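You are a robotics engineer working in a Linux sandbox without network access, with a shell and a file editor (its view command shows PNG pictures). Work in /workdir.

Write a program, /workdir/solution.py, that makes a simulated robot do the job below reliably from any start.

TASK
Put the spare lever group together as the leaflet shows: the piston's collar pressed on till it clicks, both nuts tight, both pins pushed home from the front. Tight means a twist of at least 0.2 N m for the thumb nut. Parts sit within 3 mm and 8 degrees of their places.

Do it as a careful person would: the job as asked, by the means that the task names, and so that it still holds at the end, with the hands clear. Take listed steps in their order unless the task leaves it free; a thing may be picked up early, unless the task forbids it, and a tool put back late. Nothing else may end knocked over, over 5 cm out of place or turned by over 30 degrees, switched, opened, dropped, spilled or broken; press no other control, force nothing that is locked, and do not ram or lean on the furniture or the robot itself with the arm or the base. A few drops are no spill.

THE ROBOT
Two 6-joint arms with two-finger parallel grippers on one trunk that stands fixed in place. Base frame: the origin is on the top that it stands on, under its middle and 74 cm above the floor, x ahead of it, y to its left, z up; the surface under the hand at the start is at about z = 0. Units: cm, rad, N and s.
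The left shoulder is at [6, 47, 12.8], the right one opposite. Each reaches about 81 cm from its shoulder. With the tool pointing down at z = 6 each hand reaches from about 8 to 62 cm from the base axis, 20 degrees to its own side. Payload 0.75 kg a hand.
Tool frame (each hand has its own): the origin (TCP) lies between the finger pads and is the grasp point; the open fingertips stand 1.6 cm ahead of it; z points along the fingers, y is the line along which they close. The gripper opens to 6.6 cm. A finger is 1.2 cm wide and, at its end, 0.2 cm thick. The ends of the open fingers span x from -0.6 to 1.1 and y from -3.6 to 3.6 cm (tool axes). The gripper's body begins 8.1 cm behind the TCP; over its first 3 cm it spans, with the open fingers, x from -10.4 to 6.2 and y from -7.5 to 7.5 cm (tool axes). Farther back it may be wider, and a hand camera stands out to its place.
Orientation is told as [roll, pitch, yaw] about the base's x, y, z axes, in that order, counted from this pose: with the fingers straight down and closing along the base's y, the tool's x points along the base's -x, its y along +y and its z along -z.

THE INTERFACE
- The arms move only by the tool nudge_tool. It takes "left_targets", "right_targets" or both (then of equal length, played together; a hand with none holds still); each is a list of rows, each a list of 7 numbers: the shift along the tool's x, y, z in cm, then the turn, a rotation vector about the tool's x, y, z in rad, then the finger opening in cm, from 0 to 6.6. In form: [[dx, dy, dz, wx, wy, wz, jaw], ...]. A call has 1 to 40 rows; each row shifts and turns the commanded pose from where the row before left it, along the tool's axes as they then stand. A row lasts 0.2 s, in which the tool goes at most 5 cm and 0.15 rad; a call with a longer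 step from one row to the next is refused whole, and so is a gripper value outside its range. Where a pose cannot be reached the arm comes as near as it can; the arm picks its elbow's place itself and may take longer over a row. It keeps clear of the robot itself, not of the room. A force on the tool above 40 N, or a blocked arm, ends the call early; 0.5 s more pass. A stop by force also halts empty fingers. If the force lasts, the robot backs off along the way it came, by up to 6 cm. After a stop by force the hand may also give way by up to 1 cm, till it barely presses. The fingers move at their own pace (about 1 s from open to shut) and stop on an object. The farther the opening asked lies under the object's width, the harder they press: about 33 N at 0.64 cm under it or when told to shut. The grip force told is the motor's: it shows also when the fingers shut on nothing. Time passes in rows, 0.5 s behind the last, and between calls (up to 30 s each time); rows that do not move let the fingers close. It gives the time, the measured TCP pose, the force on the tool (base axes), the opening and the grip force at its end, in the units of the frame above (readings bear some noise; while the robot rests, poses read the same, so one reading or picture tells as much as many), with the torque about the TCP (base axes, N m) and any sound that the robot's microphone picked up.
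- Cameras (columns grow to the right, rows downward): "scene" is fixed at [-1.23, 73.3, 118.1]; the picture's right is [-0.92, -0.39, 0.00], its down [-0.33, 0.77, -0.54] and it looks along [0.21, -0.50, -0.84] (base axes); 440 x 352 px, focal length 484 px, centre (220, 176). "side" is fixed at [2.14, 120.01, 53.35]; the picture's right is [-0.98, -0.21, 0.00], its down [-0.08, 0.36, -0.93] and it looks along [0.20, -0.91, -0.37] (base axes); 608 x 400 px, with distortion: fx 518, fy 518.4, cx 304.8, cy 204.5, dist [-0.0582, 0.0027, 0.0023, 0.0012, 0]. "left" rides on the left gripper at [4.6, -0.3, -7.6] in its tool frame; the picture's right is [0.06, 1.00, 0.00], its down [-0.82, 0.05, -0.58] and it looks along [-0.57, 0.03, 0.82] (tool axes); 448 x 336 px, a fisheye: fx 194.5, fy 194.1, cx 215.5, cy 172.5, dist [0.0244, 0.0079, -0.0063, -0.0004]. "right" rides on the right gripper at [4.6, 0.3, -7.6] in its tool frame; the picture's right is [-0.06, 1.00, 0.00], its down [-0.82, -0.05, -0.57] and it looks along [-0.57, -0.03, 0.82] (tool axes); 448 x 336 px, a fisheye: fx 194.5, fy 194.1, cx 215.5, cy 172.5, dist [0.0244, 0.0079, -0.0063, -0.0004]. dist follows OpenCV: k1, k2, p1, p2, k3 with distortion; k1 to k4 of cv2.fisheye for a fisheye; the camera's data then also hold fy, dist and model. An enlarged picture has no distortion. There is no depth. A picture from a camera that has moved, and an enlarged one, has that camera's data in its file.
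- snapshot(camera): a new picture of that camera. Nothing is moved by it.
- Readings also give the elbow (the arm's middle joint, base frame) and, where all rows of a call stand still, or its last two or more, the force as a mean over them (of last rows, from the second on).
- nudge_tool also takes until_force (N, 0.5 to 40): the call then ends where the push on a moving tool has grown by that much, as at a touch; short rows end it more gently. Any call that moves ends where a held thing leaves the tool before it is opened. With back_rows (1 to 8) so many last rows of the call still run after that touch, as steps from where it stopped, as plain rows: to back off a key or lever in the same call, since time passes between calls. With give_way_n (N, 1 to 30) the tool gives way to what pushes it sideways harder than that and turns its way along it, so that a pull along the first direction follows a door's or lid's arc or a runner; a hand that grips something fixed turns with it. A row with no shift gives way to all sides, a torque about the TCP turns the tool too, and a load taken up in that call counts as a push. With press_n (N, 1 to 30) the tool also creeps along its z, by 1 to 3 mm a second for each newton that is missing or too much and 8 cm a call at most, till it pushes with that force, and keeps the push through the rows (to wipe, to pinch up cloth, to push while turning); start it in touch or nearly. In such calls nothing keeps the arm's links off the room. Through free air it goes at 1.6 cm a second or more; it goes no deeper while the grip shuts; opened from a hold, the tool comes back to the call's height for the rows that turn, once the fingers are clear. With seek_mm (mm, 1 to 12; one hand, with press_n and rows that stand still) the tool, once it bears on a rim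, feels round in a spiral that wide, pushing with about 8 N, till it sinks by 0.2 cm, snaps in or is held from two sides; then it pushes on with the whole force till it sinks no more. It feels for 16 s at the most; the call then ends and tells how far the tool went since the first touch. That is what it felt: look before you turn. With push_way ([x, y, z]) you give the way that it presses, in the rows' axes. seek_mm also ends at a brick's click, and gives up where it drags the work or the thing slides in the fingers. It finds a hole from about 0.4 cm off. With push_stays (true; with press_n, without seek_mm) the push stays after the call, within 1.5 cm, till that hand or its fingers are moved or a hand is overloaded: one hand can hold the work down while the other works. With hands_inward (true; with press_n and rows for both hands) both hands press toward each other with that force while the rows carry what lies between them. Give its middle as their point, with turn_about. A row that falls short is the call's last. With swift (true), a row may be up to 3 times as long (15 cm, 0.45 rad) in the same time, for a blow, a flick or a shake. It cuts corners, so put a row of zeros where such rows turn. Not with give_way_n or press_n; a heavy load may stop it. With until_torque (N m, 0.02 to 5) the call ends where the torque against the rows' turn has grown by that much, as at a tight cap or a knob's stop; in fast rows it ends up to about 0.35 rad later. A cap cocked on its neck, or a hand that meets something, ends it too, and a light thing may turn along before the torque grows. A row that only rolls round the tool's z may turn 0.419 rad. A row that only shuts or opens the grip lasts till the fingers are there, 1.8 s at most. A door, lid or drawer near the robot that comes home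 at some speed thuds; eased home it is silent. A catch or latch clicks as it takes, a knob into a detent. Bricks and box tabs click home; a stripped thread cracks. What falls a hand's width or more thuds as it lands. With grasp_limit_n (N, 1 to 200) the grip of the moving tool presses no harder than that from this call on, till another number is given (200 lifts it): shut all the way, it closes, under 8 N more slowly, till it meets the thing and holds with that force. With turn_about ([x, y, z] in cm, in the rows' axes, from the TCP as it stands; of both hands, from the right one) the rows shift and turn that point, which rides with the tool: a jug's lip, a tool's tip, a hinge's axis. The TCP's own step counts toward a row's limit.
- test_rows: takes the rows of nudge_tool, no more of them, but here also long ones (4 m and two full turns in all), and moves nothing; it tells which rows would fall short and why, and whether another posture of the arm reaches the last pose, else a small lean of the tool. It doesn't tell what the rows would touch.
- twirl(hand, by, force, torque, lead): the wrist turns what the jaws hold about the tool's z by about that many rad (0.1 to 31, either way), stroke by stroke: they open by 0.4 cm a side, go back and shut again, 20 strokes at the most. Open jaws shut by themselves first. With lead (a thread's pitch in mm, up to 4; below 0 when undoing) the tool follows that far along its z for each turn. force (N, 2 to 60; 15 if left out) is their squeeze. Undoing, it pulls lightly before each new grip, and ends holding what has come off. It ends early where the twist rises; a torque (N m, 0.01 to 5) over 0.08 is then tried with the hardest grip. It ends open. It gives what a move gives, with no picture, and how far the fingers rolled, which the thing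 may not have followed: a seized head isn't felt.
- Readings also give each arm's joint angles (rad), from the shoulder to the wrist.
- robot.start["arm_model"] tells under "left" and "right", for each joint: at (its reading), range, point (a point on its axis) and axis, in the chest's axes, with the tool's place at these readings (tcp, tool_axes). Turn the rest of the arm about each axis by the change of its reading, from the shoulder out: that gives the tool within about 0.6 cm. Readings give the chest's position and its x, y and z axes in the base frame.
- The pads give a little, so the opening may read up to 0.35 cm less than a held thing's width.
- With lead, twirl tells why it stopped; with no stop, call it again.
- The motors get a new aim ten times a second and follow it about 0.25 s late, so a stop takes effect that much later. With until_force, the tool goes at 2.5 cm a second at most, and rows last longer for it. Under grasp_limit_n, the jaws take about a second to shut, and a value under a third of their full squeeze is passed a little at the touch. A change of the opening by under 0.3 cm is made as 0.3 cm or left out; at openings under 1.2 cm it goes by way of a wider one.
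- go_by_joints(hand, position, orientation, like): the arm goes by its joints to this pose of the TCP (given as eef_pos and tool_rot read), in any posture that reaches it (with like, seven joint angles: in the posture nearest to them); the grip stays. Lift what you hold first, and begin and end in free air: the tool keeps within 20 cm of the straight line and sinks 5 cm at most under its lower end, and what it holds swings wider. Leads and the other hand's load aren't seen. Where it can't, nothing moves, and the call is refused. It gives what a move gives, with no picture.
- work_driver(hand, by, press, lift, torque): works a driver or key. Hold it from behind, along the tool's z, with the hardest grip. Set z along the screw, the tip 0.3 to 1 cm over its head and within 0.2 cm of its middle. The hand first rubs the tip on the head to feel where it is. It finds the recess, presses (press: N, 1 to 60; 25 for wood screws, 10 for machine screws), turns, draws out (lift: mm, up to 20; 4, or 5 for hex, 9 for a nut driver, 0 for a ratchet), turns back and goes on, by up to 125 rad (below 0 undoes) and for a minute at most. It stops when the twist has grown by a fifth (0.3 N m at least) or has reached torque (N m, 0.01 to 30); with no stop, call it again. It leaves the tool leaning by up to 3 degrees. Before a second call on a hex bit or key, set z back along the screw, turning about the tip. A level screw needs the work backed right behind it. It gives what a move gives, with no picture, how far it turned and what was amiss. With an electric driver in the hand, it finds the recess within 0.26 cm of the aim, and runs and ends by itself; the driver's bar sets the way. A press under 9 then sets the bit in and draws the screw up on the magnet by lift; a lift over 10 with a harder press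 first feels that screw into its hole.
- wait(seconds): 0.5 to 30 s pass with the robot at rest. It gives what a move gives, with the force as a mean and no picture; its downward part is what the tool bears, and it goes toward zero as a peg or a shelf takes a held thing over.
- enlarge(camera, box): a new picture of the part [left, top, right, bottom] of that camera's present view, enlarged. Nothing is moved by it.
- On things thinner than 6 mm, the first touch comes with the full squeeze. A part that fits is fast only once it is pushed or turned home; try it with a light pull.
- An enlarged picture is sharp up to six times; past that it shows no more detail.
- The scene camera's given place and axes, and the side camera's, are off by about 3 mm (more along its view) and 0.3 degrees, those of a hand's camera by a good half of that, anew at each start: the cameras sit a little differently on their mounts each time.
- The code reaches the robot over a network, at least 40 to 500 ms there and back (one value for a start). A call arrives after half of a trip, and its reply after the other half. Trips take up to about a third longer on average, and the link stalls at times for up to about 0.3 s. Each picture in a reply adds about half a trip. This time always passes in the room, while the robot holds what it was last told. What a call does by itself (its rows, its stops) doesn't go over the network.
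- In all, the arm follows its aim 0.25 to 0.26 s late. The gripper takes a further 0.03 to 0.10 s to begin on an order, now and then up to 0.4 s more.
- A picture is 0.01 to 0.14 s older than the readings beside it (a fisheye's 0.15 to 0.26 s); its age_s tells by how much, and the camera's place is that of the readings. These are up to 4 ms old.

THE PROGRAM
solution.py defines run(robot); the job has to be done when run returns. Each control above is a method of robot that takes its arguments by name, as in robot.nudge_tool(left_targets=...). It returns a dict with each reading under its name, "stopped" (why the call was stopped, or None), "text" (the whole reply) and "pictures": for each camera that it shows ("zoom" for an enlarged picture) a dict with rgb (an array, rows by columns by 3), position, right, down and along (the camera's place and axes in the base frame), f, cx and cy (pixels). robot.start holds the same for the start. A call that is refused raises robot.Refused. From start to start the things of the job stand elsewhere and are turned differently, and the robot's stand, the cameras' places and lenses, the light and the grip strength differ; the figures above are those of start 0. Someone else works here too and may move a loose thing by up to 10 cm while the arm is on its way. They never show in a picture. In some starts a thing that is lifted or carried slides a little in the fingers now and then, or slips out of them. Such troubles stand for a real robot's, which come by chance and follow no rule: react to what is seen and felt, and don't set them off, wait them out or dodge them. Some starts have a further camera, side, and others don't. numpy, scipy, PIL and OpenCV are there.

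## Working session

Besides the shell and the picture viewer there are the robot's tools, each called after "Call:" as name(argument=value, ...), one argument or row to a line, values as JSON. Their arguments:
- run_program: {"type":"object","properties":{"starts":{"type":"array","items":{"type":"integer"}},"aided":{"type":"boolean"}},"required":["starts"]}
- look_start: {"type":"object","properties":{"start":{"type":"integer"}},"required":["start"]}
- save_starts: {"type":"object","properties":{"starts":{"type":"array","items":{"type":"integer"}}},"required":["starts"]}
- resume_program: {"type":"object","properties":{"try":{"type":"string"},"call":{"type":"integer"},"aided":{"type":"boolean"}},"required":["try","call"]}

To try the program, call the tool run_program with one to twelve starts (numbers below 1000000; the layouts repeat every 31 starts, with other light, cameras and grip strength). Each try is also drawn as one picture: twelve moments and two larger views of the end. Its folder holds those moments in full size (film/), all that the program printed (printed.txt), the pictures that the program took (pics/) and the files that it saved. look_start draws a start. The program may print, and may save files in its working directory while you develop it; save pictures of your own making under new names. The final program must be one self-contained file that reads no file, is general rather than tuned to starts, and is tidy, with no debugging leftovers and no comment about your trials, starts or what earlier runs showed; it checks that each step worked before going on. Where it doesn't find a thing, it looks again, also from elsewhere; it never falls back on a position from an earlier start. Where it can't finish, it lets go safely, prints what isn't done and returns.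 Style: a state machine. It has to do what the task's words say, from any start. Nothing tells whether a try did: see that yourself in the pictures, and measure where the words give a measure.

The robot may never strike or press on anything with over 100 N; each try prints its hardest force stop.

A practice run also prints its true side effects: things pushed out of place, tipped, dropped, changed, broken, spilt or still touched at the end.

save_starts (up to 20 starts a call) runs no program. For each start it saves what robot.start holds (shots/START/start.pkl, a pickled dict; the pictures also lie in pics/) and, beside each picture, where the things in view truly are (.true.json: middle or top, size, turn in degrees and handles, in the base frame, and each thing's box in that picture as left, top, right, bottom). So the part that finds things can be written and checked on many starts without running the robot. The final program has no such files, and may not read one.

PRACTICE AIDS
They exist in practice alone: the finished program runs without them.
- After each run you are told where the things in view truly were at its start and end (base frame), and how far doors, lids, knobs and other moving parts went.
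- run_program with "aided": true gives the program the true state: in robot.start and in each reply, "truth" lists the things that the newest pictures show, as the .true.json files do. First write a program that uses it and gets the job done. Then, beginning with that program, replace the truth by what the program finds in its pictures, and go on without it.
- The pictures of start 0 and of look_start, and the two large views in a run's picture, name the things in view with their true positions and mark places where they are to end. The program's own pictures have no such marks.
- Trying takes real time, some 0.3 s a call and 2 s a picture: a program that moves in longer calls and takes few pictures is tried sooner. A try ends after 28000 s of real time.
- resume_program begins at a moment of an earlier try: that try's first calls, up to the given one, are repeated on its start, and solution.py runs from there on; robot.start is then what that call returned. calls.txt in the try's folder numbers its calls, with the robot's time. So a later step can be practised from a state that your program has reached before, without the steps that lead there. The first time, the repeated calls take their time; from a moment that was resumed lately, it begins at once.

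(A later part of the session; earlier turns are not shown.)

```bash
cd /workdir; cat src/i_find.py src/j_hands.py
```

```text
# ---------------------------------------------------------------- finding the parts

STATIONS = [(0, 20), (5, 38), (30, 44), (48, 46), (75, 28), (40, 26)]  # degrees inward and cm from the shoulder
STATION_HEIGHT = 30.0
ALIKE = (LINER, PISTON, SEAL, SPACER, COLLAR)
BOARD_AREA = grid((-10.5, 10.6, 0.4), (-12, 12.1, 0.4), (BOARD_TOP, 1)).reshape(-1, 3)
LYING = {PIN: shift(z=0.69) @ ALONG_X, LEVER: shift(z=0.8) @ frame(rot_y(-0.02))}


class Finder(Cell):
    """The cell with the skill of finding things."""

    def go_to_station(self, arm, index):
        inward, radius = STATIONS[index]
        R = rot_z(-math.copysign(math.radians(inward), arm.shoulder[1]))
        spot = np.r_[(arm.shoulder + R[:, 0] * radius)[:2], STATION_HEIGHT]
        q = arm_angles(arm.shoulder, frame(R @ DOWNWARD, spot))
        if np.abs(arm.q - q).max() > 0.1:
            self.travel(arm, q)

    def park(self, arm):
        self.go_to_station(arm, 0)

    def rate(self, view, kind, pose, taken):
        """How well a part of this kind near this pose explains the view, and its pose in the camera's axes."""
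        back = inv(view.pose())
        upright = pose[2, 2] > 0.99
        turn = {0: 0.01, 1: 0.08, 2: 0.8 if kind is PISTON else 0.1}[kind.symmetry] if upright else 0.15
        axes = in_axes(back[:3, :3])
        cov = axes @ spread(0.6, 0.5 if view.camera.holder else 0.1, 0.03, turn) @ axes.T
        fit = locate(view.picture, kind.body, back @ pose, cov)
        if fit is None or fit.count < 20:
            return 0.0, None
        return fit.score * view.overlap(kind, view.pose() @ fit.pose, taken), fit.pose

    def spot(self, view, thing, holder=None):
        """Look for a thing in a view, on the table or on the board, and check it in an enlarged picture."""
        kind, camera = thing.kind, view.camera
        known = self.solids([holder])
        taken = view.covered(known, 0)
        spots = carry(holder.world(), BOARD_AREA) if holder else WORK_AREA
        poses = view.likely_poses(kind, LYING.get(kind, np.eye(4)), spots, taken, 8 if kind.radius > 10 else 5)
        rated = sorted(((*self.rate(view, kind, pose, taken), pose) for pose in poses), key=lambda r: -r[0])
        for rating, seen, pose in rated[:3]:
            if rating < 0.3:
                break
            rough = view.pose() @ seen
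            close = self.view(camera, carry(rough, kind.points))
            taken = close.covered(known, 0)
            rating, seen = self.rate(close, kind, rough, taken)
            rivals = [k for k in ALIKE if k is not kind and kind in ALIKE]
            if rating > 0.42 and all(self.rate(close, k, rough, taken)[0] < rating for k in rivals):
                if self.adopt(close, thing, seen, pose[2, 3], holder):
                    return True
        return False

    def adopt(self, view, thing, seen, height, holder):
        """Take a pose in the camera's axes, set level at its height, as the place of a thing."""
        M, rest = view.pose() @ seen, LYING.get(thing.kind, np.eye(4))
        pose = flat(M[0, 3], M[1, 3], height - rest[2, 3], yaw_of(M @ inv(rest))) @ rest
        cov = spread(5.0, 0.02, 0.003, 0.3 if thing.kind.symmetry or thing.kind is PIN else 0.01)
        thing.put(inv(holder.world()) @ pose if holder else pose, cov, holder)
        thing.found = bool(self.measure(view.picture, view.camera, thing, 0.45, [seen]))
        return thing.found

    def search_with(self, camera):
        """Look for all that is lost in one new view; gives the view."""
        view = self.view(camera)
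        board = next(t for t in self.things if t.kind is BOARD)
        for thing in self.missing():
            if thing.kind is NUT and not board.found or self.still_there(camera, thing) or self.spot(view, thing):
                continue
            if thing.kind is NUT and self.in_sight(camera, board):
                self.spot(self.view(camera, board.points()), thing, board)
        return view

    def still_there(self, camera, thing):
        """Look for a lost thing near where it was last believed to be."""
        if thing.placed_once and self.in_sight(camera, thing):
            thing.put(thing.pose, spread(1.0, 0.3 if thing.berth else 0.05, 0.03, 0.1), thing.holder, thing.berth)
            around = (thing.points()[::5, None] + 1.5 * CUBE).reshape(-1, 3)
            thing.found = bool(self.measure(self.picture(camera, around, 60), camera, thing, 0.6))
        return thing.found

    def sight_tongue(self, camera, piston):
        """Find how the piston is turned, from the flat end of its rod."""
        picture = self.picture(camera, carry(piston.world(), CUBE * 1.4 + (0, 0, 11.6)), 60)
        seen = inv(camera.world()) @ piston.world()
        self.belief.loosen(piston, spread(0, 0, 0, 1.0))
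        starts = [seen @ flat(0, 0, 0, a) for a in np.radians(np.arange(-75, 91, 15))]
        if not self.measure(picture, camera, piston, 0.36, starts):
            piston.put(piston.pose, spread(0.15, 0.03, 0.004, 0.1), piston.holder, piston.berth)

    def in_sight(self, camera, thing):
        uv = camera.lens.project(carry(inv(camera.world()), thing.middle()))
        if camera.holder:
            return abs(uv[0] - camera.lens.centre[0]) < 110 and 20 < uv[1] < camera.lens.centre[1] - 30
        return bool(camera.lens.shows(uv, 10))

    def glance_round(self, camera, most=4):
        """Measure some things that the camera has in sight, the large ones first."""
        near = [t for t in self.things if not t.lost and not t.holder and self.in_sight(camera, t)]
        for thing in near[:most]:
            if self.measure(self.picture(camera, thing.points(), 60), camera, thing, 0.5) and thing.kind is PISTON:
                self.sight_tongue(camera, thing)

    def check_table(self, arm):
        """Make sure from above that the things near the hand still stand where they did."""
        view = self.view(arm.camera)
        for thing in self.things:
            near = not (thing.lost or thing.holder) and norm((thing.middle() - arm.world()[:3, 3])[:2]) < 25
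            if near and view.lacks(thing):
                thing.found = False
        if self.missing():
            raise Trouble("not in its place: " + ", ".join(t.kind.name for t in self.missing()))

    def missing(self):
        return [t for t in self.things if not t.found]

    def search(self, whole=False):
        """Look for what is lost from more and more places; for the `whole` round, gives all views."""
        views = []
        for camera in [arm.camera for arm in self.arms if not whole] + self.fixed_cameras:
            if whole or self.missing():
                views.append(self.search_with(camera))
        for arm, index in itertools.product(self.arms, range(len(STATIONS))):
            if not (whole or self.missing()):
                break
            self.park(self.other(arm))
            self.go_to_station(arm, index)
            self.glance_round(arm.camera)
            views += [self.search_with(camera) for camera in [arm.camera] + self.fixed_cameras[:1] * (index % 2 == 0)]
        return views

    def survey(self):
        """Find the parts, learn how the arms and cameras stand, and map what else is on the table."""
        for arm in self.arms:
            self.park(arm)
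            for width in (1.2, 3.0, JAW_MAX):
                self.set_jaw(arm, width, rows=4)
                self.measure_fingers(arm)
        views = self.search(whole=True)
        self.clutter = Clutter(views, self.stands() + self.solids())
# ---------------------------------------------------------------- taking, carrying and setting down

SOFT_GRIP_N = 4.0
LOAD_SAG = (0, 0.3, 0.25, 0, 0.15, 0)
HEAD_TOP = np.array([(x, y, z) for x, z in ((-5.6, 15.8), (3.5, 9.1), (-3.5, 9.1)) for y in (-1, 1)] + [
    (0, y, z) for y in (-5.8, 5.8) for z in (9.1, 11.5)])
LEADS = {PIN: (0, 0, 2.5), LEVER: (POST_X / 2, 0, -0.8)}  # the point of a part that goes in first


class Hands(Finder):
    """The cell with the skills that all parts need."""

    def rooms(self, thing):
        return {arm: self.room(arm, [thing], alone=True) for arm in self.arms}

    def look(self, arm, things, points=None, least=0.36):
        """Measure things in one picture from the hand; gives a fit or None for each."""
        if points is None:
            points = np.vstack([carry(t.world(), HEAD_TOP) if t.kind is HEAD else t.points() for t in things])
        picture = self.picture(arm.camera, points, 190 if things[0].kind is NUT else 90)
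        return [self.measure(picture, arm.camera, thing, least) for thing in things]

    def sight(self, arm, thing):
        """Measure a thing that is about to be handled; if it is not near where it was, it is lost."""
        for across, least in ((0.1, 0.36), (1.0, 0.5)):
            self.belief.loosen(thing, spread(across, 0, 0, 0.1 * across * bool(thing.kind.symmetry)))
            if self.look(arm, [thing], least=least)[0]:
                return
        thing.found = False
        raise Trouble(f"the {thing.kind.name} is not where it was")

    def look_at_load(self, arm, guides=(), points=None):
        """See how the part lies in the fingers now; the first of the `guides` has to be seen too."""
        self.belief.loosen(arm.held, np.diag([0.06, 0.01, 0.06, 0.004, 0.015, 0.004]) ** 2)
        fits = self.look(arm, [arm.held, *guides], points)
        if fits[0] is None:
            self.belief.loosen(arm.held, np.diag([0.4, 0.03, 0.4, 0.02, 0.15, 0.03]) ** 2)
            if self.look(arm, [arm.held])[0] is None:
                raise Trouble(f"the {arm.held.kind.name} is not seen in the hand")
        if guides and fits[1] is None:
            self.sight(arm, guides[0])

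    def approach(self, arm, goal):
        """Travel to a posture just above the parts, with the other arm out of the way."""
        self.park(self.other(arm))
        self.travel(arm, goal, self.check_table)

    def take(self, thing, move):
        """Come down on a part, looking at it twice, grip it and lift it into free air."""
        arm, grip, kind, berth = move.arm, move.grip, thing.kind, thing.berth
        room = self.room(arm, [thing], alone=True)

        def tool():
            return thing.world() @ move.take.turn @ grip.pose

        def back():
            return way_off(kind, thing.world(), grip, berth)

        self.set_jaw(arm, wide_for(grip))
        self.approach(arm, (way_out(arm, tool(), back(), arm.jaw, room, rise=4.0) or move.take.way)[-1])
        if thing.holder:
            self.sight(arm, thing.holder)
        self.sight(arm, thing)
        if kind is PISTON and not berth:
            self.sight_tongue(arm.camera, thing)
        self.settle(arm, shift(*back()) @ tool(), tolerance=0.3, slack=0.5, tries=2, speed=1.2)
        self.sight(arm, thing)
        self.settle(arm, shift(*back()) @ tool(), way=-unit(back()), tolerance=0.12, slack=0.4)
        arm.lane = unit(back())
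        if self.ease(arm, tool(), 0.9) > 0.35:
            raise Trouble(f"the fingers met something beside the {kind.name}")
        self.settle(arm, tool(), tolerance=0.16, slack=0.17, tries=2)
        out = back()
        self.play(arm, arm.rows_to_rest())
        self.set_jaw(arm, 0.0, grasp_limit_n=SOFT_GRIP_N if kind is SEAL else 200)
        if not -0.6 < arm.width - grip.width < 0.3:
            raise Trouble(f"the grip on the {kind.name} is {arm.width:.2f} cm wide")
        pose = inv(arm.world()) @ thing.world() @ move.take.turn
        pose[1, 3] = inv(grip.pose)[1, 3]
        thing.put(pose, np.diag([0.12, 0.04, 0.12, 0.015, 0.04, 0.02]) ** 2, arm)
        arm.held, arm.grip_width = thing, max(arm.width, grip.width)
        arm.doubt_aim(LOAD_SAG)
        if kind is PIN and berth:
            self.draw_out(arm, berth)
            out = arm.lane = UP
        way = way_out(arm, arm.world(), out, arm.width, room, self.load_of(arm))
        if way is None:
            raise Trouble(f"no way to lift the {kind.name}")
        self.drive(arm, way[1:], 0.8)
        self.look_at_load(arm)

    def draw_out(self, arm, berth):
        """Pull the held pin from its hole till the tip is seen to be clear, since a light holder may follow it."""
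        pin, way = arm.held, berth.way()
        for _ in range(4):
            left = berth.back + 0.3 - (pin.world() - berth.world())[:3, 3] @ way
            if left < 0.3:
                return
            self.ease(arm, shift(*way * left - UP * 0.04) @ arm.world(), 0.7)
            self.belief.loosen(berth.holder.holder or berth.holder, spread(0.5, 0, 0, 0.03))
            self.look_at_load(arm, [berth.holder], np.vstack([pin.points(), carry(berth.world(), CUBE * 2.5)]))
        raise Trouble("the pin does not come out")

    def bring(self, arm, place, guides=()):
        """Carry the held part to the start of its way in, and through each gate; gives the turn that it has there."""
        thing, kind = arm.held, arm.held.kind
        stand = stand_to_leave(arm, kind, place, Grip(inv(thing.pose), arm.width, 0), self.room(arm, alone=True), 30.0)
        if stand is None:
            raise Trouble(f"the {kind.name} cannot be brought to its place in this grip")

        def tool(distance):
            return place.world(distance) @ stand.turn @ inv(thing.pose)

        def lead():
            return carry(thing.pose, LEADS.get(kind, (0, 0, 0)))

        def passes(gate):
            self.look_at_load(arm, guides)
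            self.settle(arm, tool(gate + 0.35), lead(), -place.way())
            if self.ease(arm, tool(max(gate - 0.65, place.drop)), 1.2, lead()) < 0.3:
                return True
            self.step(arm, tool(gate + 0.5), lead(), place.way(), 0.1, 0.4, True)
            self.belief.loosen(thing, np.diag([0.1, 0.01, 0.1, 0.01, 0.04, 0.01]) ** 2)
            self.doubt_place(place)
            return False

        self.approach(arm, stand.way[-1])
        self.doubt_place(place)
        self.look_at_load(arm, guides)
        self.settle(arm, tool(place.back), lead(), -place.way(), tolerance=0.25, slack=0.3, tries=2, speed=1.0)
        arm.lane = place.way()
        for gate in place.gates:
            if self.miss(arm, tool(gate + 0.5), lead(), -place.way())[1] > 0.6:
                self.ease(arm, tool(gate + 0.5), 1.0, lead())
            if not any(passes(gate) for _ in range(5)):
                raise Trouble(f"the {kind.name} does not go in")
        if self.miss(arm, tool(place.drop), lead(), -place.way())[1] > 0.12:
            self.ease(arm, tool(place.drop), 0.8, lead())
        return stand.turn

    def doubt_place(self, place):
        """What a place stands on may have slid a little."""
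        base = place.holder
        while base and base.holder:
            base = base.holder
        if base:
            self.belief.loosen(base, spread(0.1, 0, 0, 0.008))

    def let_go(self, arm, place, turn):
        """Open the fingers a little, and draw the hand back into free air."""
        thing = arm.held
        self.play(arm, arm.rows_to_rest())
        self.set_jaw(arm, arm.grip_width + 0.8, rows=3, grasp_limit_n=200)
        arm.held = None
        arm.doubt_aim(LOAD_SAG)
        if place.holder:
            thing.put(place.pose @ turn, spread(0.05, 0.05, 0.005, 0.02), place.holder, place)
        else:
            thing.put(place.pose @ turn, spread(0.3, 0.02, 0.003, 0.05))
        self.withdraw(arm, [thing])

    def withdraw(self, arm, near):
        """Back off the way the hand came till it is past the things that it is `near`, then go up into free air."""
        load, axis, room = self.load_of(arm), arm.lane, self.room(arm, near)
        ends = (carry(arm.world(), np.vstack([load, PINCH])) @ axis).min()
        past = max([0.5] + [(t.points() @ axis).max() - ends + 0.6 for t in near])
        past = past if axis[2] > 0.9 else min(past, 3.3)
        for distance in (past, 0.6 * past, 0.3 * past, 0.3):
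            way = way_out(arm, arm.world(), axis * distance, arm.width, room, load, rise=2.0)
            if way:
                arm.lane = UP
                return self.drive(arm, way[1:], 1.0)
        raise Trouble(f"no way out for the {arm.name} hand")

    def retreat(self, arm):
        """Get the hand into free air from wherever it was stopped."""
        if not arm.held and arm.jaw < JAW_MAX:
            self.set_jaw(arm, arm.width + 0.8, rows=3, grasp_limit_n=200)
        if clearance(arm, arm.q, arm.width, self.room(arm), self.load_of(arm)) > FREE_AIR - 0.5 and lowest(arm, arm.q, NO_LOAD) > 8:
            return
        hand = carry(arm.world(), np.vstack([self.load_of(arm), finger_points(arm.width)]))
        near = [t for t in self.things if t.placed_once and t is not arm.held
                and Room(t.solids(), table=False).distance(hand).min() < 0.6]
        try:
            self.withdraw(arm, near)
        except Trouble:
            self.play(arm, [[*map(float, arm.world()[2, :3]), 0.0, 0.0, 0.0]] * 6)
            arm.forget_aim()
            arm.lane = UP

    def check_load(self, arm):
        """If the fingers have shut, the part that they held is lost, somewhere below them."""
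        thing = arm.held
        if thing and self.attempt(arm, [STILL] * 3) == "" and arm.width < arm.grip_width - (1.5 if thing.kind is SEAL else 0.5):
            arm.held, M = None, thing.world()
            rest = LYING.get(thing.kind, np.eye(4))
            thing.put(flat(M[0, 3], M[1, 3], 0, yaw_of(M @ inv(rest))) @ rest, spread(1.0, 0.05, 0.03, 0.1))
            thing.found = False
```

```bash
cd /workdir; cat src/k_fit.py src/l_job.py
```

```text
# ---------------------------------------------------------------- pressing, screwing and pinning

NUT_SEAT_Z, NUT_GRIP_Z, NUT_JAW = 10.6, 11.4, 3.25
NUT_SINK = 0.125 / (2 * math.pi)  # cm for each rad
TIGHT_TWIST, FULL_TWIST, ROLL_FRICTION = 0.2, 0.34, 0.04  # N m


def roll_rows(angle, most):
    count = int(math.ceil(abs(angle) / most))
    return [[0.0] * 5 + [angle / count]] * count


class Strokes:
    """How an arm stands on a nut at the start of each stroke, and how far it can roll from there."""

    def __init__(self, nut, arm, q, span):
        self.nut, self.arm, self.span = nut, arm, span
        self.axes = nut.holder.world()[:3, :3].T @ arm.pose_at(q)[:3, :3]

    def tool(self, height=0.0):
        x, y, z = self.nut.pose[:3, 3]
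        ends = np.array([x, y, max(NUT_GRIP_Z, z + 0.45) + height])
        return self.nut.holder.world() @ frame(self.axes, ends - self.axes @ ON_ROLL_AXIS)


class Fitter(Hands):
    """The skills that make the parts fast."""

    def stand_over(self, thing, grips, height, jaw, near):
        """Bring the best-placed empty hand over a seated part; gives the arm, and its pose at a height over the grip."""
        seat, options = thing.berth, []
        for arm, grip in itertools.product(self.arms, grips):
            room = self.room(arm, near, alone=True)
            stand = best_stand(arm, seat.world(), thing.kind, grip, UP * height, grip.width + 0.1, room, False)
            if stand:
                options.append((stand.cost + grip.cost, arm, grip, stand))
        if not options:
            raise Trouble(f"no way for a hand to the {thing.kind.name}")
        _, arm, grip, stand = min(options, key=lambda o: o[0])

        def tool(above):
            return seat.world(above) @ stand.turn @ grip.pose

        self.set_jaw(arm, jaw, rows=3)
        self.approach(arm, stand.way[-1])
        self.sight(arm, seat.holder)
        self.settle(arm, tool(height), tolerance=0.2, slack=0.4, tries=3)
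        return arm, tool

    def push_on(self, arm, way, most, limit):
        """Aim up to `most` cm beyond what the hand meets, till a snap is heard or the force is `limit`; tells how far it went."""
        self.snapped, beyond, start = False, 0.0, carry(arm.world(), PINCH)
        while beyond < most and norm(arm.force) < limit and not self.snapped:
            step = 0.4 if 0.5 < beyond and norm(arm.force) < limit - 10 else 0.25
            went = self.shove(arm, way, step)
            if went is None:
                return float((carry(arm.world(), PINCH) - start) @ way)
            beyond = max(0.0, beyond + step - went)
            if (carry(arm.world(), PINCH) - start) @ way > 3.0:
                break
        went = float((carry(arm.world(), PINCH) - start) @ way)
        self.shove(arm, way, -beyond)
        return went

    def press_collar(self, collar, piston):
        """Press on the collar's boss with the fingertips on both sides of the rod, till it clicks."""
        grips = [pinch((0, 0, 1.6), 1.8, lean, cost=(lean / 10) ** 2) for lean in (0, 5, -5, 10, -10, 15, -15)]
        arm, tool = self.stand_over(collar, grips, 8.5, 3.4, [collar, piston])
        self.ease(arm, tool(5.2), 1.5)
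        self.set_jaw(arm, 1.85, rows=4)
        self.look(arm, [piston.holder, piston])
        self.settle(arm, tool(5.0))
        self.ease(arm, tool(0.5), 0.7)
        self.push_on(arm, -UP, 4.5, 37.0)
        clicked = self.snapped
        self.ease(arm, tool(3.0), 1.5)
        self.set_jaw(arm, 3.4, rows=3)
        self.withdraw(arm, [piston])
        if not clicked:
            raise Trouble("the collar has not clicked")

    def press_cover(self, cover, piston):
        """Press the cover down on both sides of the rod; tells how far above its seat it is felt to lie."""
        grips = [pinch((0, 0, 1.0), 5.4, lean, cost=(lean / 20) ** 2) for lean in (0, 8, -8, 16, -16, 24, -24, 32, -32)]
        arm, tool = self.stand_over(cover, grips, 3.0, 5.4, [cover])
        self.look(arm, [cover.holder, piston])
        self.ease(arm, tool(0.0), 0.7)
        self.push_on(arm, -UP, 1.0, 30.0)
        height = self.miss(arm, tool(0.0), PINCH, -UP)[1]
        self.withdraw(arm, [cover, piston])
        return arm, height

    def square_piston(self, piston):
        """Pinch the flat end of the rod, which turns it into line with the post's."""
        grips = [pinch((0, 0, 11.45), 2.4, lean, cost=(lean / 30) ** 2) for lean in (0, 10, -10, 20, -20, 30, -30, -40)]
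        arm, tool = self.stand_over(piston, grips, 2.2, 2.4, [piston])
        self.look(arm, [piston.holder, piston])
        self.settle(arm, tool(2.0), tolerance=0.1)
        self.ease(arm, tool(0.0), 1.0)
        self.settle(arm, tool(0.0), tolerance=0.1, tries=3)
        self.play(arm, arm.rows_to_rest())
        self.set_jaw(arm, 0.0, grasp_limit_n=12.0)
        width = arm.width
        self.set_jaw(arm, 2.4, rows=3, grasp_limit_n=200)
        piston.put(piston.berth.pose, spread(0.04, 0.05, 0.004, 0.02), piston.holder, piston.berth)
        self.withdraw(arm, [piston])
        if not 0.3 < width < 1.0:
            raise Trouble(f"the end of the piston rod is felt {width:.2f} cm wide")

    def turning_stand(self, arm, nut):
        """The arm's posture at the start of a stroke on a nut, and the roll that there is room for; or None."""
        spot = carry(nut.holder.world(), (*nut.pose[:2, 3], NUT_GRIP_Z))
        room = self.room(arm, [nut], alone=True)
        tool = frame(rot_z(math.atan2(*(spot - arm.shoulder)[1::-1])) @ DOWNWARD, spot + UP * PINCH[2])
        q = leaned_into_reach(arm, shift(z=1.8) @ tool, spot + UP * 1.8)
        q = None if q is None else arm.reach(shift(z=-1.8) @ arm.pose_at(q))
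        if q is None:
            return None
        rolls = np.arange(-2.7, 2.71, 0.05)
        free = [elbow_room(arm, np.r_[q[:5], roll], NUT_JAW, room) > 0.3 for roll in rolls]
        runs = [list(run) for fine, run in itertools.groupby(range(len(rolls)), free.__getitem__) if fine]
        if not runs:
            return None
        run = max(runs, key=lambda r: len(r) - 3 * abs(rolls[r].mean()))
        return np.r_[q[:5], rolls[run[0]]], min(rolls[run[-1]] - rolls[run[0]], 2.0)

    def start_nut(self, arm, place, turn):
        """Press the held nut onto its stud till it is seen to sit on the thread."""
        nut, head = arm.held, place.holder

        def tool(distance):
            return place.world(distance) @ turn @ inv(nut.pose)

        for _ in range(5):
            self.look_at_load(arm, [head])
            self.settle(arm, tool(0.7), nut.pose[:3, 3], tolerance=0.06)
            self.ease(arm, tool(0.0), 0.8, nut.pose[:3, 3])
            for _ in range(2):
                self.shove(arm, -UP, 0.4)
            self.play(arm, arm.rows_to_rest())
            self.belief.loosen(nut, np.diag([0.1, 0.01, 0.1, 0.004, 0.04, 0.004]) ** 2)
            self.look_at_load(arm, [head])
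            off = gap(place.world(), nut.world())[:3]
            if norm(off[:2]) < 0.2 and off[2] < 0.17:
                return
            self.step(arm, tool(0.9), nut.pose[:3, 3], UP, 0.1, 0.4, True)
        raise Trouble("the thumb nut does not start on its stud")

    def grasp_nut(self, nut):
        """Put the open fingers round a nut on its stud, at the start of a stroke."""
        stands = [(arm, *stand) for arm in self.arms for stand in [self.turning_stand(arm, nut)] if stand]
        if not stands:
            raise Trouble("no room to turn the thumb nut")
        strokes = Strokes(nut, *max(stands, key=lambda s: s[2] + 4 * tilt_of(s[0].pose_at(s[1]))))
        arm = strokes.arm
        way = way_out(arm, strokes.tool(), UP * 1.8, NUT_JAW, self.room(arm, [nut], alone=True))
        if way is None:
            raise Trouble("no way for a hand to the thumb nut")
        self.set_jaw(arm, NUT_JAW, rows=2)
        self.approach(arm, way[-1])
        self.watch_nut(strokes)
        self.settle(arm, strokes.tool(1.8), ON_ROLL_AXIS, tolerance=0.12, slack=0.4)
        if self.ease(arm, strokes.tool(), 0.9, ON_ROLL_AXIS) > 0.4:
            raise Trouble("the fingers met something beside the thumb nut")
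        return strokes

    def watch_nut(self, strokes):
        nut = strokes.nut
        self.belief.loosen(nut.holder, spread(0.1, 0, 0, 0.01))
        self.belief.loosen(nut, spread(0, 0.15, 0, 0))
        for thing, fit in zip((nut.holder, nut), self.look(strokes.arm, [nut.holder, nut])):
            if fit is None:
                self.sight(strokes.arm, thing)

    def centre_on_nut(self, strokes):
        self.settle(strokes.arm, strokes.tool(), ON_ROLL_AXIS, tolerance=0.14, slack=0.25, tries=3)

    def run_down(self, strokes):
        """Turn a nut with a light grip, which cannot drag the head, till it is about to meet the cover."""
        arm, nut, span = strokes.arm, strokes.nut, strokes.span
        shut = [row + [0.0] for row in [STILL, *roll_rows(span, 0.4), STILL]]
        stalls = 0
        while nut.pose[2, 3] > NUT_SEAT_Z + 0.13 and stalls < 3:
            before = nut.pose[2, 3]
            count = int(np.clip((before - NUT_SEAT_Z - 0.08) / NUT_SINK / span, 1, 7 / span))
            for _ in range(count):
                self.centre_on_nut(strokes)
                self.play(arm, arm.rows_to_rest() + shut + [STILL] * 2 + roll_rows(-span, 0.4) + [STILL],
                          grasp_limit_n=6.0 + 5 * stalls)
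            self.watch_nut(strokes)
            stalls += before - nut.pose[2, 3] < 0.3 * count * span * NUT_SINK

    def tighten(self, strokes):
        """Turn a nut with the hardest grip till it bears, then pull it up; gives the twist that it took."""
        arm = strokes.arm

        def grip():
            self.centre_on_nut(strokes)
            self.play(arm, arm.rows_to_rest() + [STILL + [0.0]], grasp_limit_n=200)
            arm.jaw = 0.0
            return arm.q[5]

        def release(roll):
            arm.aim[5] = arm.reading[5]
            self.set_jaw(arm, NUT_JAW, rows=3)
            self.drive(arm, [np.r_[arm.q[:5], roll]], 2.0)

        for _ in range(int(20 / strokes.span)):
            roll = grip()
            bears = self.attempt(arm, roll_rows(strokes.span, 0.06), until_torque=0.18)
            release(roll)
            if bears:
                roll, twists = grip(), [0.0]
                while len(twists) < 7 and sum(twists[-2:]) / 2 < FULL_TWIST:
                    self.play(arm, roll_rows(0.1, 0.05) + [STILL] * 2)
                    twists.append(-float(arm.moment @ arm.world()[:3, 2]))
                release(roll)
                twist = max(np.convolve(twists, (0.5, 0.5), "valid")) - ROLL_FRICTION
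                if twist > TIGHT_TWIST:
                    return twist
            self.watch_nut(strokes)
        raise Trouble("the thumb nut does not come tight")
# ---------------------------------------------------------------- the job

TRIES_A_STEP = 7
SEATED_WITHIN = 0.22, math.radians(6)


class Step:
    """A step of the leaflet: a part to bring to its place, or an `action` on a part that is there."""

    def __init__(self, text, thing, place=None, guides=(), action=None):
        self.text, self.thing, self.place, self.guides, self.action = text, thing, place, list(guides), action
        self.done, self.troubles = False, 0


class Job:
    """The state machine: each state does its work and gives the next state."""

    def __init__(self, robot):
        self.cell = cell = Fitter(robot)
        head, board, liner, piston = (cell.add(kind) for kind in (HEAD, BOARD, LINER, PISTON))
        low_seal, high_seal, collar, spacer, *nuts = (cell.add(kind) for kind in (SEAL, SEAL, COLLAR, SPACER, NUT, NUT))
        cover, lever, *pins = stocked = [cell.add(kind) for kind, _ in ON_BOARD]
        for thing, (kind, pose) in zip(stocked, ON_BOARD):
            berth = Place(board, pose, 2.9, axis=FRONT) if kind is PIN else None
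            thing.put(pose, spread(0.06, 0.03, 0.006, 0.008), board, berth)
        self.piston, on_rod = piston, [head, piston]

        def seat(text, thing, guides, z, *way_in):
            return Step(text, thing, Place(head, shift(z=z), *way_in), guides)

        self.steps = [
            seat("put the liner in", liner, [head], 3.2, 6.5, 1.15, [5.92]),
            seat("put the piston in", piston, [head], 3.0, 7.2, 0.05, [6.6]),
            seat("put the first seal on", low_seal, on_rod, 3.8, 12.6, 5.75, [12.0, 5.8]),
            seat("put the spacer ring on", spacer, on_rod, 4.6, 11.8, 4.9, [11.2, 5.0]),
            seat("put the second seal on", high_seal, on_rod, 5.4, 11.0, 4.15, [10.4, 4.2]),
            seat("put the collar on", collar, on_rod, 6.2, 10.2, 4.4, [9.6, 7.8]),
            Step("press the collar till it clicks", collar, action=lambda: cell.press_collar(collar, piston)),
            seat("put the cover on", cover, on_rod, 9.6, 6.8, 1.85, [6.2, 1.92])]
        for nut, y in zip(nuts, (STUD_Y, -STUD_Y)):
            self.steps += [Step("start a thumb nut", nut, Place(head, shift(0, y, 11.3), 1.2, 0.7), [head]),
                           Step("run a thumb nut down", nut, action=lambda nut=nut: self.turn_nut(nut, cell.run_down))]
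        self.steps += [Step("tighten a thumb nut", nut, action=lambda nut=nut: self.turn_nut(nut, cell.tighten))
                       for nut in reversed(nuts)]
        self.steps += [Step("turn the piston rod into line", piston, action=lambda: cell.square_piston(piston)),
                       Step("put the lever on", lever, Place(head, shift(0.05, 0, PIVOT_Z), 2.6, 0.05, [1.8]), on_rod)]
        self.steps += [Step("push a pin home", pin, Place(lever, shift(x, -0.84, 0) @ ALONG_Y, 3.2, 0.0, [2.5], FRONT), [lever])
                       for pin, x in zip(pins, (POST_X, 0.0))]
        self.step, self.move, self.state = self.steps[0], None, self.survey

    def run(self):
        while self.state:
            try:
                self.state = self.state()
            except (Trouble, self.cell.robot.Refused) as trouble:
                print(f"Trouble while trying to {self.step.text}: {trouble}")
                self.step.troubles += 1
                self.state = None if self.state == self.finish else self.recover
        undone = [step.text for step in self.steps if not step.done]
        print("Not done: " + "; ".join(undone) if undone else "The lever group is put together.")

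    def survey(self):
        self.cell.survey()
        return self.choose

    def choose(self):
        cell = self.cell
        for step in self.steps:
            step.done &= step.thing.berth is not None
        self.step = step = next((step for step in self.steps if not step.done), None)
        if step is None or step.troubles >= TRIES_A_STEP:
            self.step = step or self.steps[-1]
            return self.finish
        if cell.missing():
            return self.search
        if step.action:
            return self.fasten
        if step.thing.berth is step.place:
            return self.check
        return self.fit if isinstance(step.thing.holder, Arm) else self.fetch

    def search(self):
        self.cell.search()
        if self.cell.missing():
            raise Trouble("not found: " + ", ".join(thing.kind.name for thing in self.cell.missing()))
        return self.choose

    def fetch(self):
        cell, thing = self.cell, self.step.thing
        self.move = first_move(thing, self.step.place, cell.rooms(thing))
        if self.move is None:
            raise Trouble(f"no grip for the {thing.kind.name}")
        cell.take(thing, self.move)
        return self.fit

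    def fit(self):
        cell, step, arm, place = self.cell, self.step, self.move.arm, self.move.place
        home = place is step.place
        turn = cell.bring(arm, place, step.guides if home else [])
        if home and step.thing.kind is NUT:
            cell.start_nut(arm, place, turn)
        if home and step.thing.kind is PIN:
            cell.push_on(arm, -place.way(), 0.5, 35.0)
        cell.let_go(arm, place, turn)
        if not home:
            cell.sight(arm, step.thing)
        return self.check if home else self.choose

    def check(self):
        """See or feel that the part is in its place; if it is not, it is taken again from where it is."""
        cell, step, arm = self.cell, self.step, self.move.arm
        thing, kind = step.thing, step.thing.kind
        if kind is COVER:
            arm, height = cell.press_cover(thing, self.piston)
            step.done = abs(height) < 0.35
            if not step.done:
                thing.put(shift(z=height) @ thing.pose, spread(0.2, 0.3, 0.08, 0.06), thing.holder, thing.berth)
                cell.look(arm, [thing])
        elif kind in (SEAL, SPACER, COLLAR):
            step.done = True
        else:
            seat = thing.pose
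            cell.belief.loosen(thing, spread(0.15 if kind in (PIN, LEVER) else 0.0, 0.3, 0.02, 0.02))
            if not cell.look(arm, [*step.guides[:1], thing])[-1]:
                cell.sight(arm, thing)
            off = gap(seat, thing.pose)
            step.done = norm(off[:3]) < SEATED_WITHIN[0] + 0.1 * (kind is NUT) and norm(off[3:5]) < SEATED_WITHIN[1]
        if not step.done:
            return self.take_again()
        return self.choose

    def take_again(self):
        print(f"The {self.step.thing.kind.name} is not in its place; taking it again.")
        self.step.troubles += 1
        return self.fetch

    def fasten(self):
        self.step.action()
        self.step.done = True
        return self.choose

    def turn_nut(self, nut, how):
        strokes = self.cell.grasp_nut(nut)
        how(strokes)
        self.cell.withdraw(strokes.arm, [nut])

    def recover(self):
        """Get both hands into free air; a part that keeps giving trouble is set down and gripped anew."""
        cell = self.cell
        if self.step.troubles > TRIES_A_STEP + 2:
            return self.finish
        for arm in cell.arms:
            cell.check_load(arm)
            cell.retreat(arm)
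            if arm.held and self.step.troubles % 2 == 0:
                self.set_down(arm)
        return self.survey if cell.clutter is Unsurveyed else self.choose

    def set_down(self, arm):
        cell, thing = self.cell, arm.held
        room, grip = cell.room(arm, alone=True), Grip(inv(thing.pose), arm.width, 0)
        for spot in free_spots(thing.kind, room, thing.middle()[:2])[::7]:
            if stand_to_leave(arm, thing.kind, spot, grip, room, 30.0):
                cell.let_go(arm, spot, cell.bring(arm, spot))
                return cell.sight(arm, thing)
        raise Trouble(f"no place to set the {thing.kind.name} down")

    def finish(self):
        for arm in self.cell.arms:
            if arm.held:
                self.set_down(arm)
            self.cell.park(arm)


def run(robot):
    Job(robot).run()
```

```bash
cd /workdir; cat dev/harness.py dev/build.py dev/x6.py dev/off.py
```

```text
import pickle, time, os, sys, traceback, functools
from PIL import Image
np.set_printoptions(suppress=True,linewidth=200,precision=2)
class G: n=0; log=None; truth={}; t=0; depth=0; cpu=0; pics=0; t0=time.time(); last=None; calls=[]
def say(*a):
    if G.log is None: G.log=open('log.txt','w')
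    print(f'{G.n:4d} {G.t:6.1f}',' '*G.depth,*a,file=G.log,flush=True)
NAMES={'spare group head':HEAD,'parts board':BOARD,'cylinder liner':LINER,'piston':PISTON,'piston seal':SEAL,'spacer ring':SPACER,'piston collar':COLLAR,'cylinder cover':COVER,'thumb nut':NUT,'hand lever':LEVER,'cross pin':PIN}
CENTRE={HEAD:(4,0,7.9),BOARD:(0,0,2.41),LINER:(0,0,3.2),PISTON:(0,0,6.4),SEAL:(0,0,.4),SPACER:(0,0,.4),COLLAR:(0,0,.8),COVER:(0,0,.5),NUT:(0,0,.8),LEVER:(5.42,0,0),PIN:(0,0,.45)}
def all_truths(robot):
    import glob,json
    T=truth_list(robot.start); c=[t['centre'] for t in T if t['name']=='spare group head']
    for i in range(31):
        S=list({(t['name'],tuple(t['centre'])):t for f in glob.glob(f'/workdir/shots/{i}/pics/*.true.json') for t in json.load(open(f))['things']}.values())
        if c and any(t['centre']==c[0] for t in S): return S
    return T
def truth_list(r):
    t=r.get('truth')
    if isinstance(t,dict): t=t.get('things',[])
    return t or []
def true_pose(t):
    k=NAMES[t['name']]; M=flat(*t['centre'],math.radians(t['yaw']))
    if k is PIN: M=M@ALONG_Y
    return M@shift(*-np.array(CENTRE[k]))
def versus(thing):
    c=carry(thing.world(),CENTRE[thing.kind]); ts=[t for t in truth_list(G.last or {}) if NAMES.get(t['name']) is thing.kind]
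    if not ts: return ''
    t=min(ts,key=lambda t:norm(c-t['centre']))
    return f"err {c-t['centre']} tilt {math.degrees(tilt_of(thing.world())):.1f}/{t['tilt']} yaw {math.degrees(yaw_of(thing.world())):.1f}/{t['yaw']}"
class Tap:
    def __init__(s,robot): s.r=robot; s.start=robot.start; s.Refused=robot.Refused
    def __getattr__(s,name):
        f=getattr(s.r,name)
        def call(**k):
            r=f(**k); G.n+=1; G.t=r.get('t',G.t)
            if truth_list(r): G.last=r
            G.calls.append((G.n,name,k,{a:b for a,b in r.items() if a not in('pictures','text')}))
            if name in('enlarge','snapshot'): return r
            h=k.get('hand') or ('left' if 'left_targets' in k else 'right')
            rows=k.get(h+'_targets',[]); o={a:b for a,b in k.items() if 'targets' not in a}
            extra=[l for l in r['text'].splitlines() if not l.startswith(('t:','left','right','chest','truth'))]
            if h+'_eef_pos' in r: say('.',name[:5],h[0],len(rows),o or '','pos',np.array(r[h+'_eef_pos']),'F',np.array(r[h+'_wrist_force']),'M',np.array(r[h+'_moment']),'w',r[h+'_width'],r[h+'_finger_force'],str(extra)[:400] if extra else '',[(t['centre'][2],t['tilt']) for t in truth_list(r) if t['name'] in DEV.get('watch',())] or '')
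            else: say('.',name,r['text'][:400])
            if name not in ('nudge_tool','wait'): say('   ',{a:b for a,b in r.items() if not a.startswith(('left','right','chest','truth','text','pictures'))})
            return r
        return call
    def __reduce__(s): return (str,('robot',))
def draw(pic,body,pose,blockers,im=None,col=(0,255,255)):
    im=pic.rgb.copy() if im is None else im
    p,t,_=edge_samples(pic,body,pose,blockers,5,1500)
    if len(p):
        uv,n,_=project_edges(pic,pose,p,t); sure=match_edges(pic,uv,n,1.0)[2]
        for (u,v),k in zip(uv,sure): cv2.circle(im,(int(round(u*16)),int(round(v*16))),10,col if k>0.4 else (255,0,255),-1,cv2.LINE_AA,4)
    return im
def short(a):
    if isinstance(a,(Arm,Camera,Kind)): return a.name
    if isinstance(a,View): return a.camera.name
    if isinstance(a,Thing): return a.kind.name
    if isinstance(a,(float,np.floating)): return f'{a:.2f}'
    if isinstance(a,(int,str,bool)): return str(a)
    return '_'
def traced(cls,*names):
    for name in names:
        if not hasattr(cls,name): continue
        def make(f,name):
            def g(self,*a,**k):
                say(name+'('+','.join(map(short,a))+')'); G.depth+=1
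                try: r=f(self,*a,**k)
                finally: G.depth-=1
                if isinstance(r,(float,bool,str)): say(' ->',short(r))
                return r
            return g
        setattr(cls,name,make(getattr(cls,name),name))
_locate=locate
def locate(*a,**k):
    G.fit=_locate(*a,**k); return G.fit
_measure=Cell.measure
def measure(self,pic,cam,thing,*a,**k):
    t0=time.process_time(); before=thing.world(); rel=self.belief.expect(cam,thing,thing.kind.radius); bl=self.blockers(cam,thing); G.fit=None
    fit=_measure(self,pic,cam,thing,*a,**k); f=fit or G.fit; sd=np.sqrt(np.diag(rel[1]))
    if f:
        off=gap(rel[0],f.pose)
        say('  see',thing.kind.name,'OK' if fit else 'REJECTED',f'score {f.score:.2f} n {f.count} chi {off@np.linalg.solve(rel[1],off):.1f} off',off[:3],np.degrees(off[3:]).round(1),f'sd {sd[:3].max():.2f}',versus(thing),f'cpu {time.process_time()-t0:.1f}')
    else: say('  see',thing.kind.name,'NONE')
    if DEV.get('draw',1):
        pic.over=draw(pic,thing.body(),f.pose if f else rel[0],bl,getattr(pic,'over',None),(0,255,255) if fit else (255,255,0))
        Image.fromarray(pic.over).save(f'v{G.n:04d}.jpg',quality=88)
    return fit
Cell.measure=measure
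_settle=Cell.settle
def settle(self,arm,goal,point=PINCH,way=-UP,*a,**k):
    r=_settle(self,arm,goal,point,way,*a,**k); m=self.miss(arm,goal,point,way)
    say(f'  settled across {m[0]:.2f} along {m[1]:.2f} turn {math.degrees(m[2]):.1f} band',np.degrees(arm.band)); return r
Cell.settle=settle
traced(Cell,'travel','ease')
traced(Hands,'take','bring','let_go','park','withdraw')
def checkpoint(obj,name):
    import types; m=sys.modules.setdefault(__name__,types.ModuleType(__name__)); m.__dict__.update(globals())
    pickle.dump((G.n,obj),open(f'ck_{name}.pkl','wb')); say('CHECKPOINT',name,G.n)
Kind.__reduce__=lambda k:(kind_named,(k.name,))
def kind_named(name): return next(k for k in NAMES.values() if k.name==name)
class Loader(pickle.Unpickler):
    def find_class(s,m,n): return globals()[n] if n in globals() and not m.startswith(('numpy','builtins')) else super().find_class(m,n)
def restore(path,tap):
    G.n,obj=Loader(open(path,'rb')).load(); return obj
def addat(cell,k,pose,cov,holder=None):
    t=cell.add(k); t.put(pose,cov,holder); return t
def aided_things(cell,truths):
    out={}
    for t in truths:
        k=NAMES.get(t['name'])
        if k and not any(norm(carry(x.world(),CENTRE[k])-t['centre'])<1 for x in out.get(k,[])):
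            cov=spread(0.15,0.02,0.003,0.02 if k.symmetry else 0.001) if k is not PIN else spread(.1,.1,.02,.02)
            out.setdefault(k,[]).append(addat(cell,k,true_pose(t),cov))
    if BOARD not in out: out[BOARD]=[addat(cell,BOARD,out[COVER][0].pose@inv(ON_BOARD[0][1]),spread(.2,.02,.003,.02))]
    return out
class BoxClutter:
    def __init__(s,truths):
        S=[]
        for t in truths:
            if t['name'] in NAMES: continue
            M=flat(*t['centre'],math.radians(t['yaw'])); x,y,z=np.array(t['size'])/2
            if 'leaflet' in t['name']: S.append(block(-x,x,-y+2,y,-z,z,at=M))
            else: S.append(block(-x,x,-y,y,-z,z,at=M))
        s.room=Room(S,table=False)
    def distance(s,p): return s.room.distance(p,10.)

_mf=Cell.measure_fingers
def measure_fingers(self,arm):
    G.fit=None; _mf(self,arm); f=G.fit
    say('  fingers',arm.name,f and f'score {f.score:.2f}','mount',gap(arm.camera.told,arm.camera.pose)*(1,1,1,57,57,57),'sd',np.sqrt(np.diag(self.belief.cov)[arm.camera.slot])[:3])
    if f and DEV.get('draw',1): Image.fromarray(draw(G.pic,finger_body(arm.width),f.pose,[])).save(f'v{G.n:04d}.jpg',quality=88)
Cell.measure_fingers=measure_fingers
_picture=Cell.picture
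def picture(self,*a,**k):
    G.pic=_picture(self,*a,**k); return G.pic
Cell.picture=picture
def finish():
    pickle.dump(G.calls,open('calls.pkl','wb'))
    print('calls',G.n,'t',G.t,'real',round(time.time()-G.t0),'cpu',round(time.process_time()))

_rate=Finder.rate
def rate(self,view,kind,pose,taken):
    r=_rate(self,view,kind,pose,taken)
    if view.picture.f[0]>view.camera.lens.f[0]*1.2 or DEV.get('rates'): say('   rate',view.camera.name,kind.name,pose[:2,3],f'{r[0]:.2f} edges {G.fit.score if G.fit else 0:.2f}')
    return r
Finder.rate=rate
traced(Finder,'spot','go_to_station','search','search_with')
"""python3 dev/build.py [experiment.py] [KEY=value ...]: builds solution.py; with no arguments the clean one."""
import sys,glob
src=''.join(open(f).read().rstrip('\n')+'\n\n\n' for f in sorted(glob.glob('/workdir/src/*.py'))).rstrip('\n')+'\n'
args=sys.argv[1:]
if args:
    opts={a.split('=')[0]:eval(a.split('=',1)[1]) for a in args if '=' in a}
    src+='\nDEV = '+repr(opts)+'\n'+open('/workdir/dev/harness.py').read()
    for a in args:
        if a.endswith('.py'): src+='\n'+open('/workdir/dev/'+a).read()
open('/workdir/solution.py','w').write(src)
compile(src,'solution.py','exec'); print(len(src.splitlines()),'lines')
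def run(robot):
    tap=Tap(robot)
    try:
        cell=Fitter(tap)
        for k in (HEAD,BOARD,LINER,PISTON,SEAL,SEAL,COLLAR,SPACER,NUT,NUT): cell.add(k)
        views=cell.survey()
        import glob,json
        lay=int(os.getcwd().split('start')[-1])%31
        T=list({(t['name'],tuple(t['centre'])):t for f in glob.glob(f'/workdir/shots/{lay}/pics/*.true.json') for t in json.load(open(f))['things']}.values())
        line=''
        for th in cell.things:
            c=carry(th.world(),CENTRE[th.kind]); ts=[t for t in T if NAMES.get(t['name']) is th.kind]
            if not th.found: line+=f' {th.kind.name}:LOST'
            elif ts:
                t=min(ts,key=lambda t:norm(c-t['centre'])); line+=f" {norm(c-t['centre']):.1f}"+(f"/{math.degrees(wrap(yaw_of(th.world())-math.radians(t['yaw']),2*math.pi/th.kind.symmetry)):.0f}" if th.kind.symmetry else '')
            else: line+=' ?'
        print(line)
        for v in views: v.picture._maps={}; v.picture._gradient=None
        checkpoint((cell,views),'s')
    except Exception:
        say(traceback.format_exc()); print(traceback.format_exc()[-400:])
    finish()
"""Offline planning on saved starts."""
import sys,glob,json,pickle,time
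src=''.join(open(f).read()+'\n\n' for f in sorted(glob.glob('/workdir/src/*.py')))
DEV={'draw':0}
exec(compile(src,'src','exec')); exec(open('/workdir/dev/harness.py').read())
G.log=open('/tmp/off.log','w')
class Fake:
    def __init__(s,i): s.start=pickle.load(open(f'/workdir/shots/{i}/start.pkl','rb'))
def truths(i):
    return list({(t['name'],tuple(t['centre'])):t for f in glob.glob(f'/workdir/shots/{i}/pics/*.true.json') for t in json.load(open(f))['things']}.values())
```

View /workdir/start0/pics/000_scene.png

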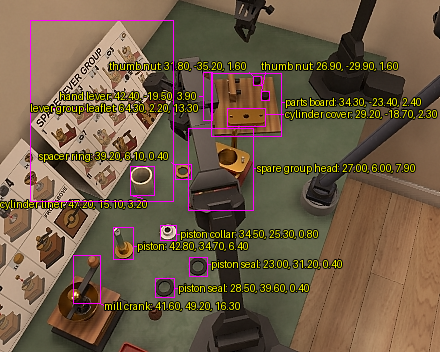

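```bash
cd /workdir; ls runs | tail -20; ls runs/038*; ls runs/040_start0 2>/dev/null | head -30; cat dev/x5.py dev/s6.py
```

```text
033_start0
034_start0
035_start0
036_start0
037_start0
038_start0
039_start11
039_start13
039_start16
039_start22
039_start25
039_start27
039_start3
039_start8
040_start12
040_start17
040_start19
040_start25
040_start26
040_start4
calls.pkl
calls.txt
ck_p-4.8.pkl
ck_p0.pkl
ck_z.pkl
film
film.png
log.txt
pics
printed.txt
solution.py
v0598.jpg
v0600.jpg
v0611.jpg
v0613.jpg
v0615.jpg
v0619.jpg
v0622.jpg
v0631.jpg
v0636.jpg
v0638.jpg
v0651.jpg
v0654.jpg
v0656.jpg
v0660.jpg
v0663.jpg
v0676.jpg
def tr(name): return [(t['centre'],t['yaw'],t['tilt']) for t in truth_list(G.last) if name in t['name']]
def run(robot):
    tap=Tap(robot)
    try:
        cell,W,done=restore(DEV['ck'],tap); cell.robot=tap; G.last=robot.start; head=W[HEAD][0]; lever=done[-1]
        for x in (POST_X,0):
            pin=W[PIN].pop(0); pin.put(inv(W[BOARD][0].world())@pin.world(),spread(.05,.05,.01,.01),W[BOARD][0])
            place=Place(lever,shift(x,-0.84,0)@ALONG_Y,3.2,0.0,[2.5],np.array([0,-1.,0]))
            move=first_move(pin,place,cell.rooms(pin)); arm=move.arm; say('PLAN',arm.name,move.cost,move.grip.cost,move.place is place)
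            cell.take(pin,move); checkpoint((cell,W,done,pin,arm),f'p{x}')
            turn=cell.bring(arm,place,[lever]); print(tr('pin'),tr('head'))
            print(cell.push_home(arm,-place.way(),15),tr('pin'),tr('head'))
            cell.let_go(arm,place,turn,spread(.1,.1,.01,.01)); cell.look(arm,[lever,pin])
        checkpoint((cell,W,done),'z')
    except Exception:
        say(traceback.format_exc()); print(traceback.format_exc()[-400:])
    finish()
exec(open('/workdir/dev/off.py').read())
ims=[]
for d in sys.argv[1:]:
    cell,views=restore(f'/workdir/runs/{d}/ck_s.pkl',None); t0=time.time()
    cl=Clutter(views,cell.stands()+cell.solids()); print(time.time()-t0,len(views))
    h=(cl.solid*(np.arange(cl.solid.shape[2])+1)).max(2); low=np.where(cl.solid.any(2),cl.solid.argmax(2),0)
    im=cv2.applyColorMap((h*8.5).astype(np.uint8),cv2.COLORMAP_JET); im[h==0]=255; im[(low>2)&(np.indices(h.shape).sum(0)%2==0)]=0
    im=cv2.resize(im,None,fx=5,fy=5,interpolation=cv2.INTER_NEAREST)
    for t in cell.things:
        if t.found:
            for p in (t.points()[::3,:2]-cl.LOW[:2]+.5)*5: cv2.circle(im,(int(p[1]),int(p[0])),1,(90,90,90),-1)
    ims.append(im[::-1,::-1])
cv2.imwrite('/tmp/m.png',np.vstack([np.hstack(ims[i:i+2]) for i in range(0,len(ims),2)]))
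```

```bash
cd /workdir; ls runs/040_start12 | grep -v '^v0' ; ls runs/040_start12/film | head -30; cat runs/040_start12/printed.txt | head -20; head -5 runs/040_start12/calls.txt; df -h /workdir | tail -1; du -sh runs
```

```text
calls.pkl
calls.txt
ck_s.pkl
film
film.png
log.txt
pics
printed.txt
solution.py
00_0s.png
01_12s.png
02_19s.png
03_29s.png
04_35s.png
05_44s.png
06_54s.png
07_55s.png
08_64s.png
09_74s.png
10_83s.png
11_89s.png
 0.5/-0 0.4/0 0.4 0.5/0 0.5 0.4 0.5 0.5 thumb nut:LOST thumb nut:LOST
calls 109 t 88.0 real 94 cpu 22
1 6.0 s nudge_tool
2 8.0 s nudge_tool
3 8.1 s enlarge
4 10.0 s nudge_tool
5 10.1 s enlarge
/dev/vda        252G  2.5G   79G   4% /
1009M	runs
```

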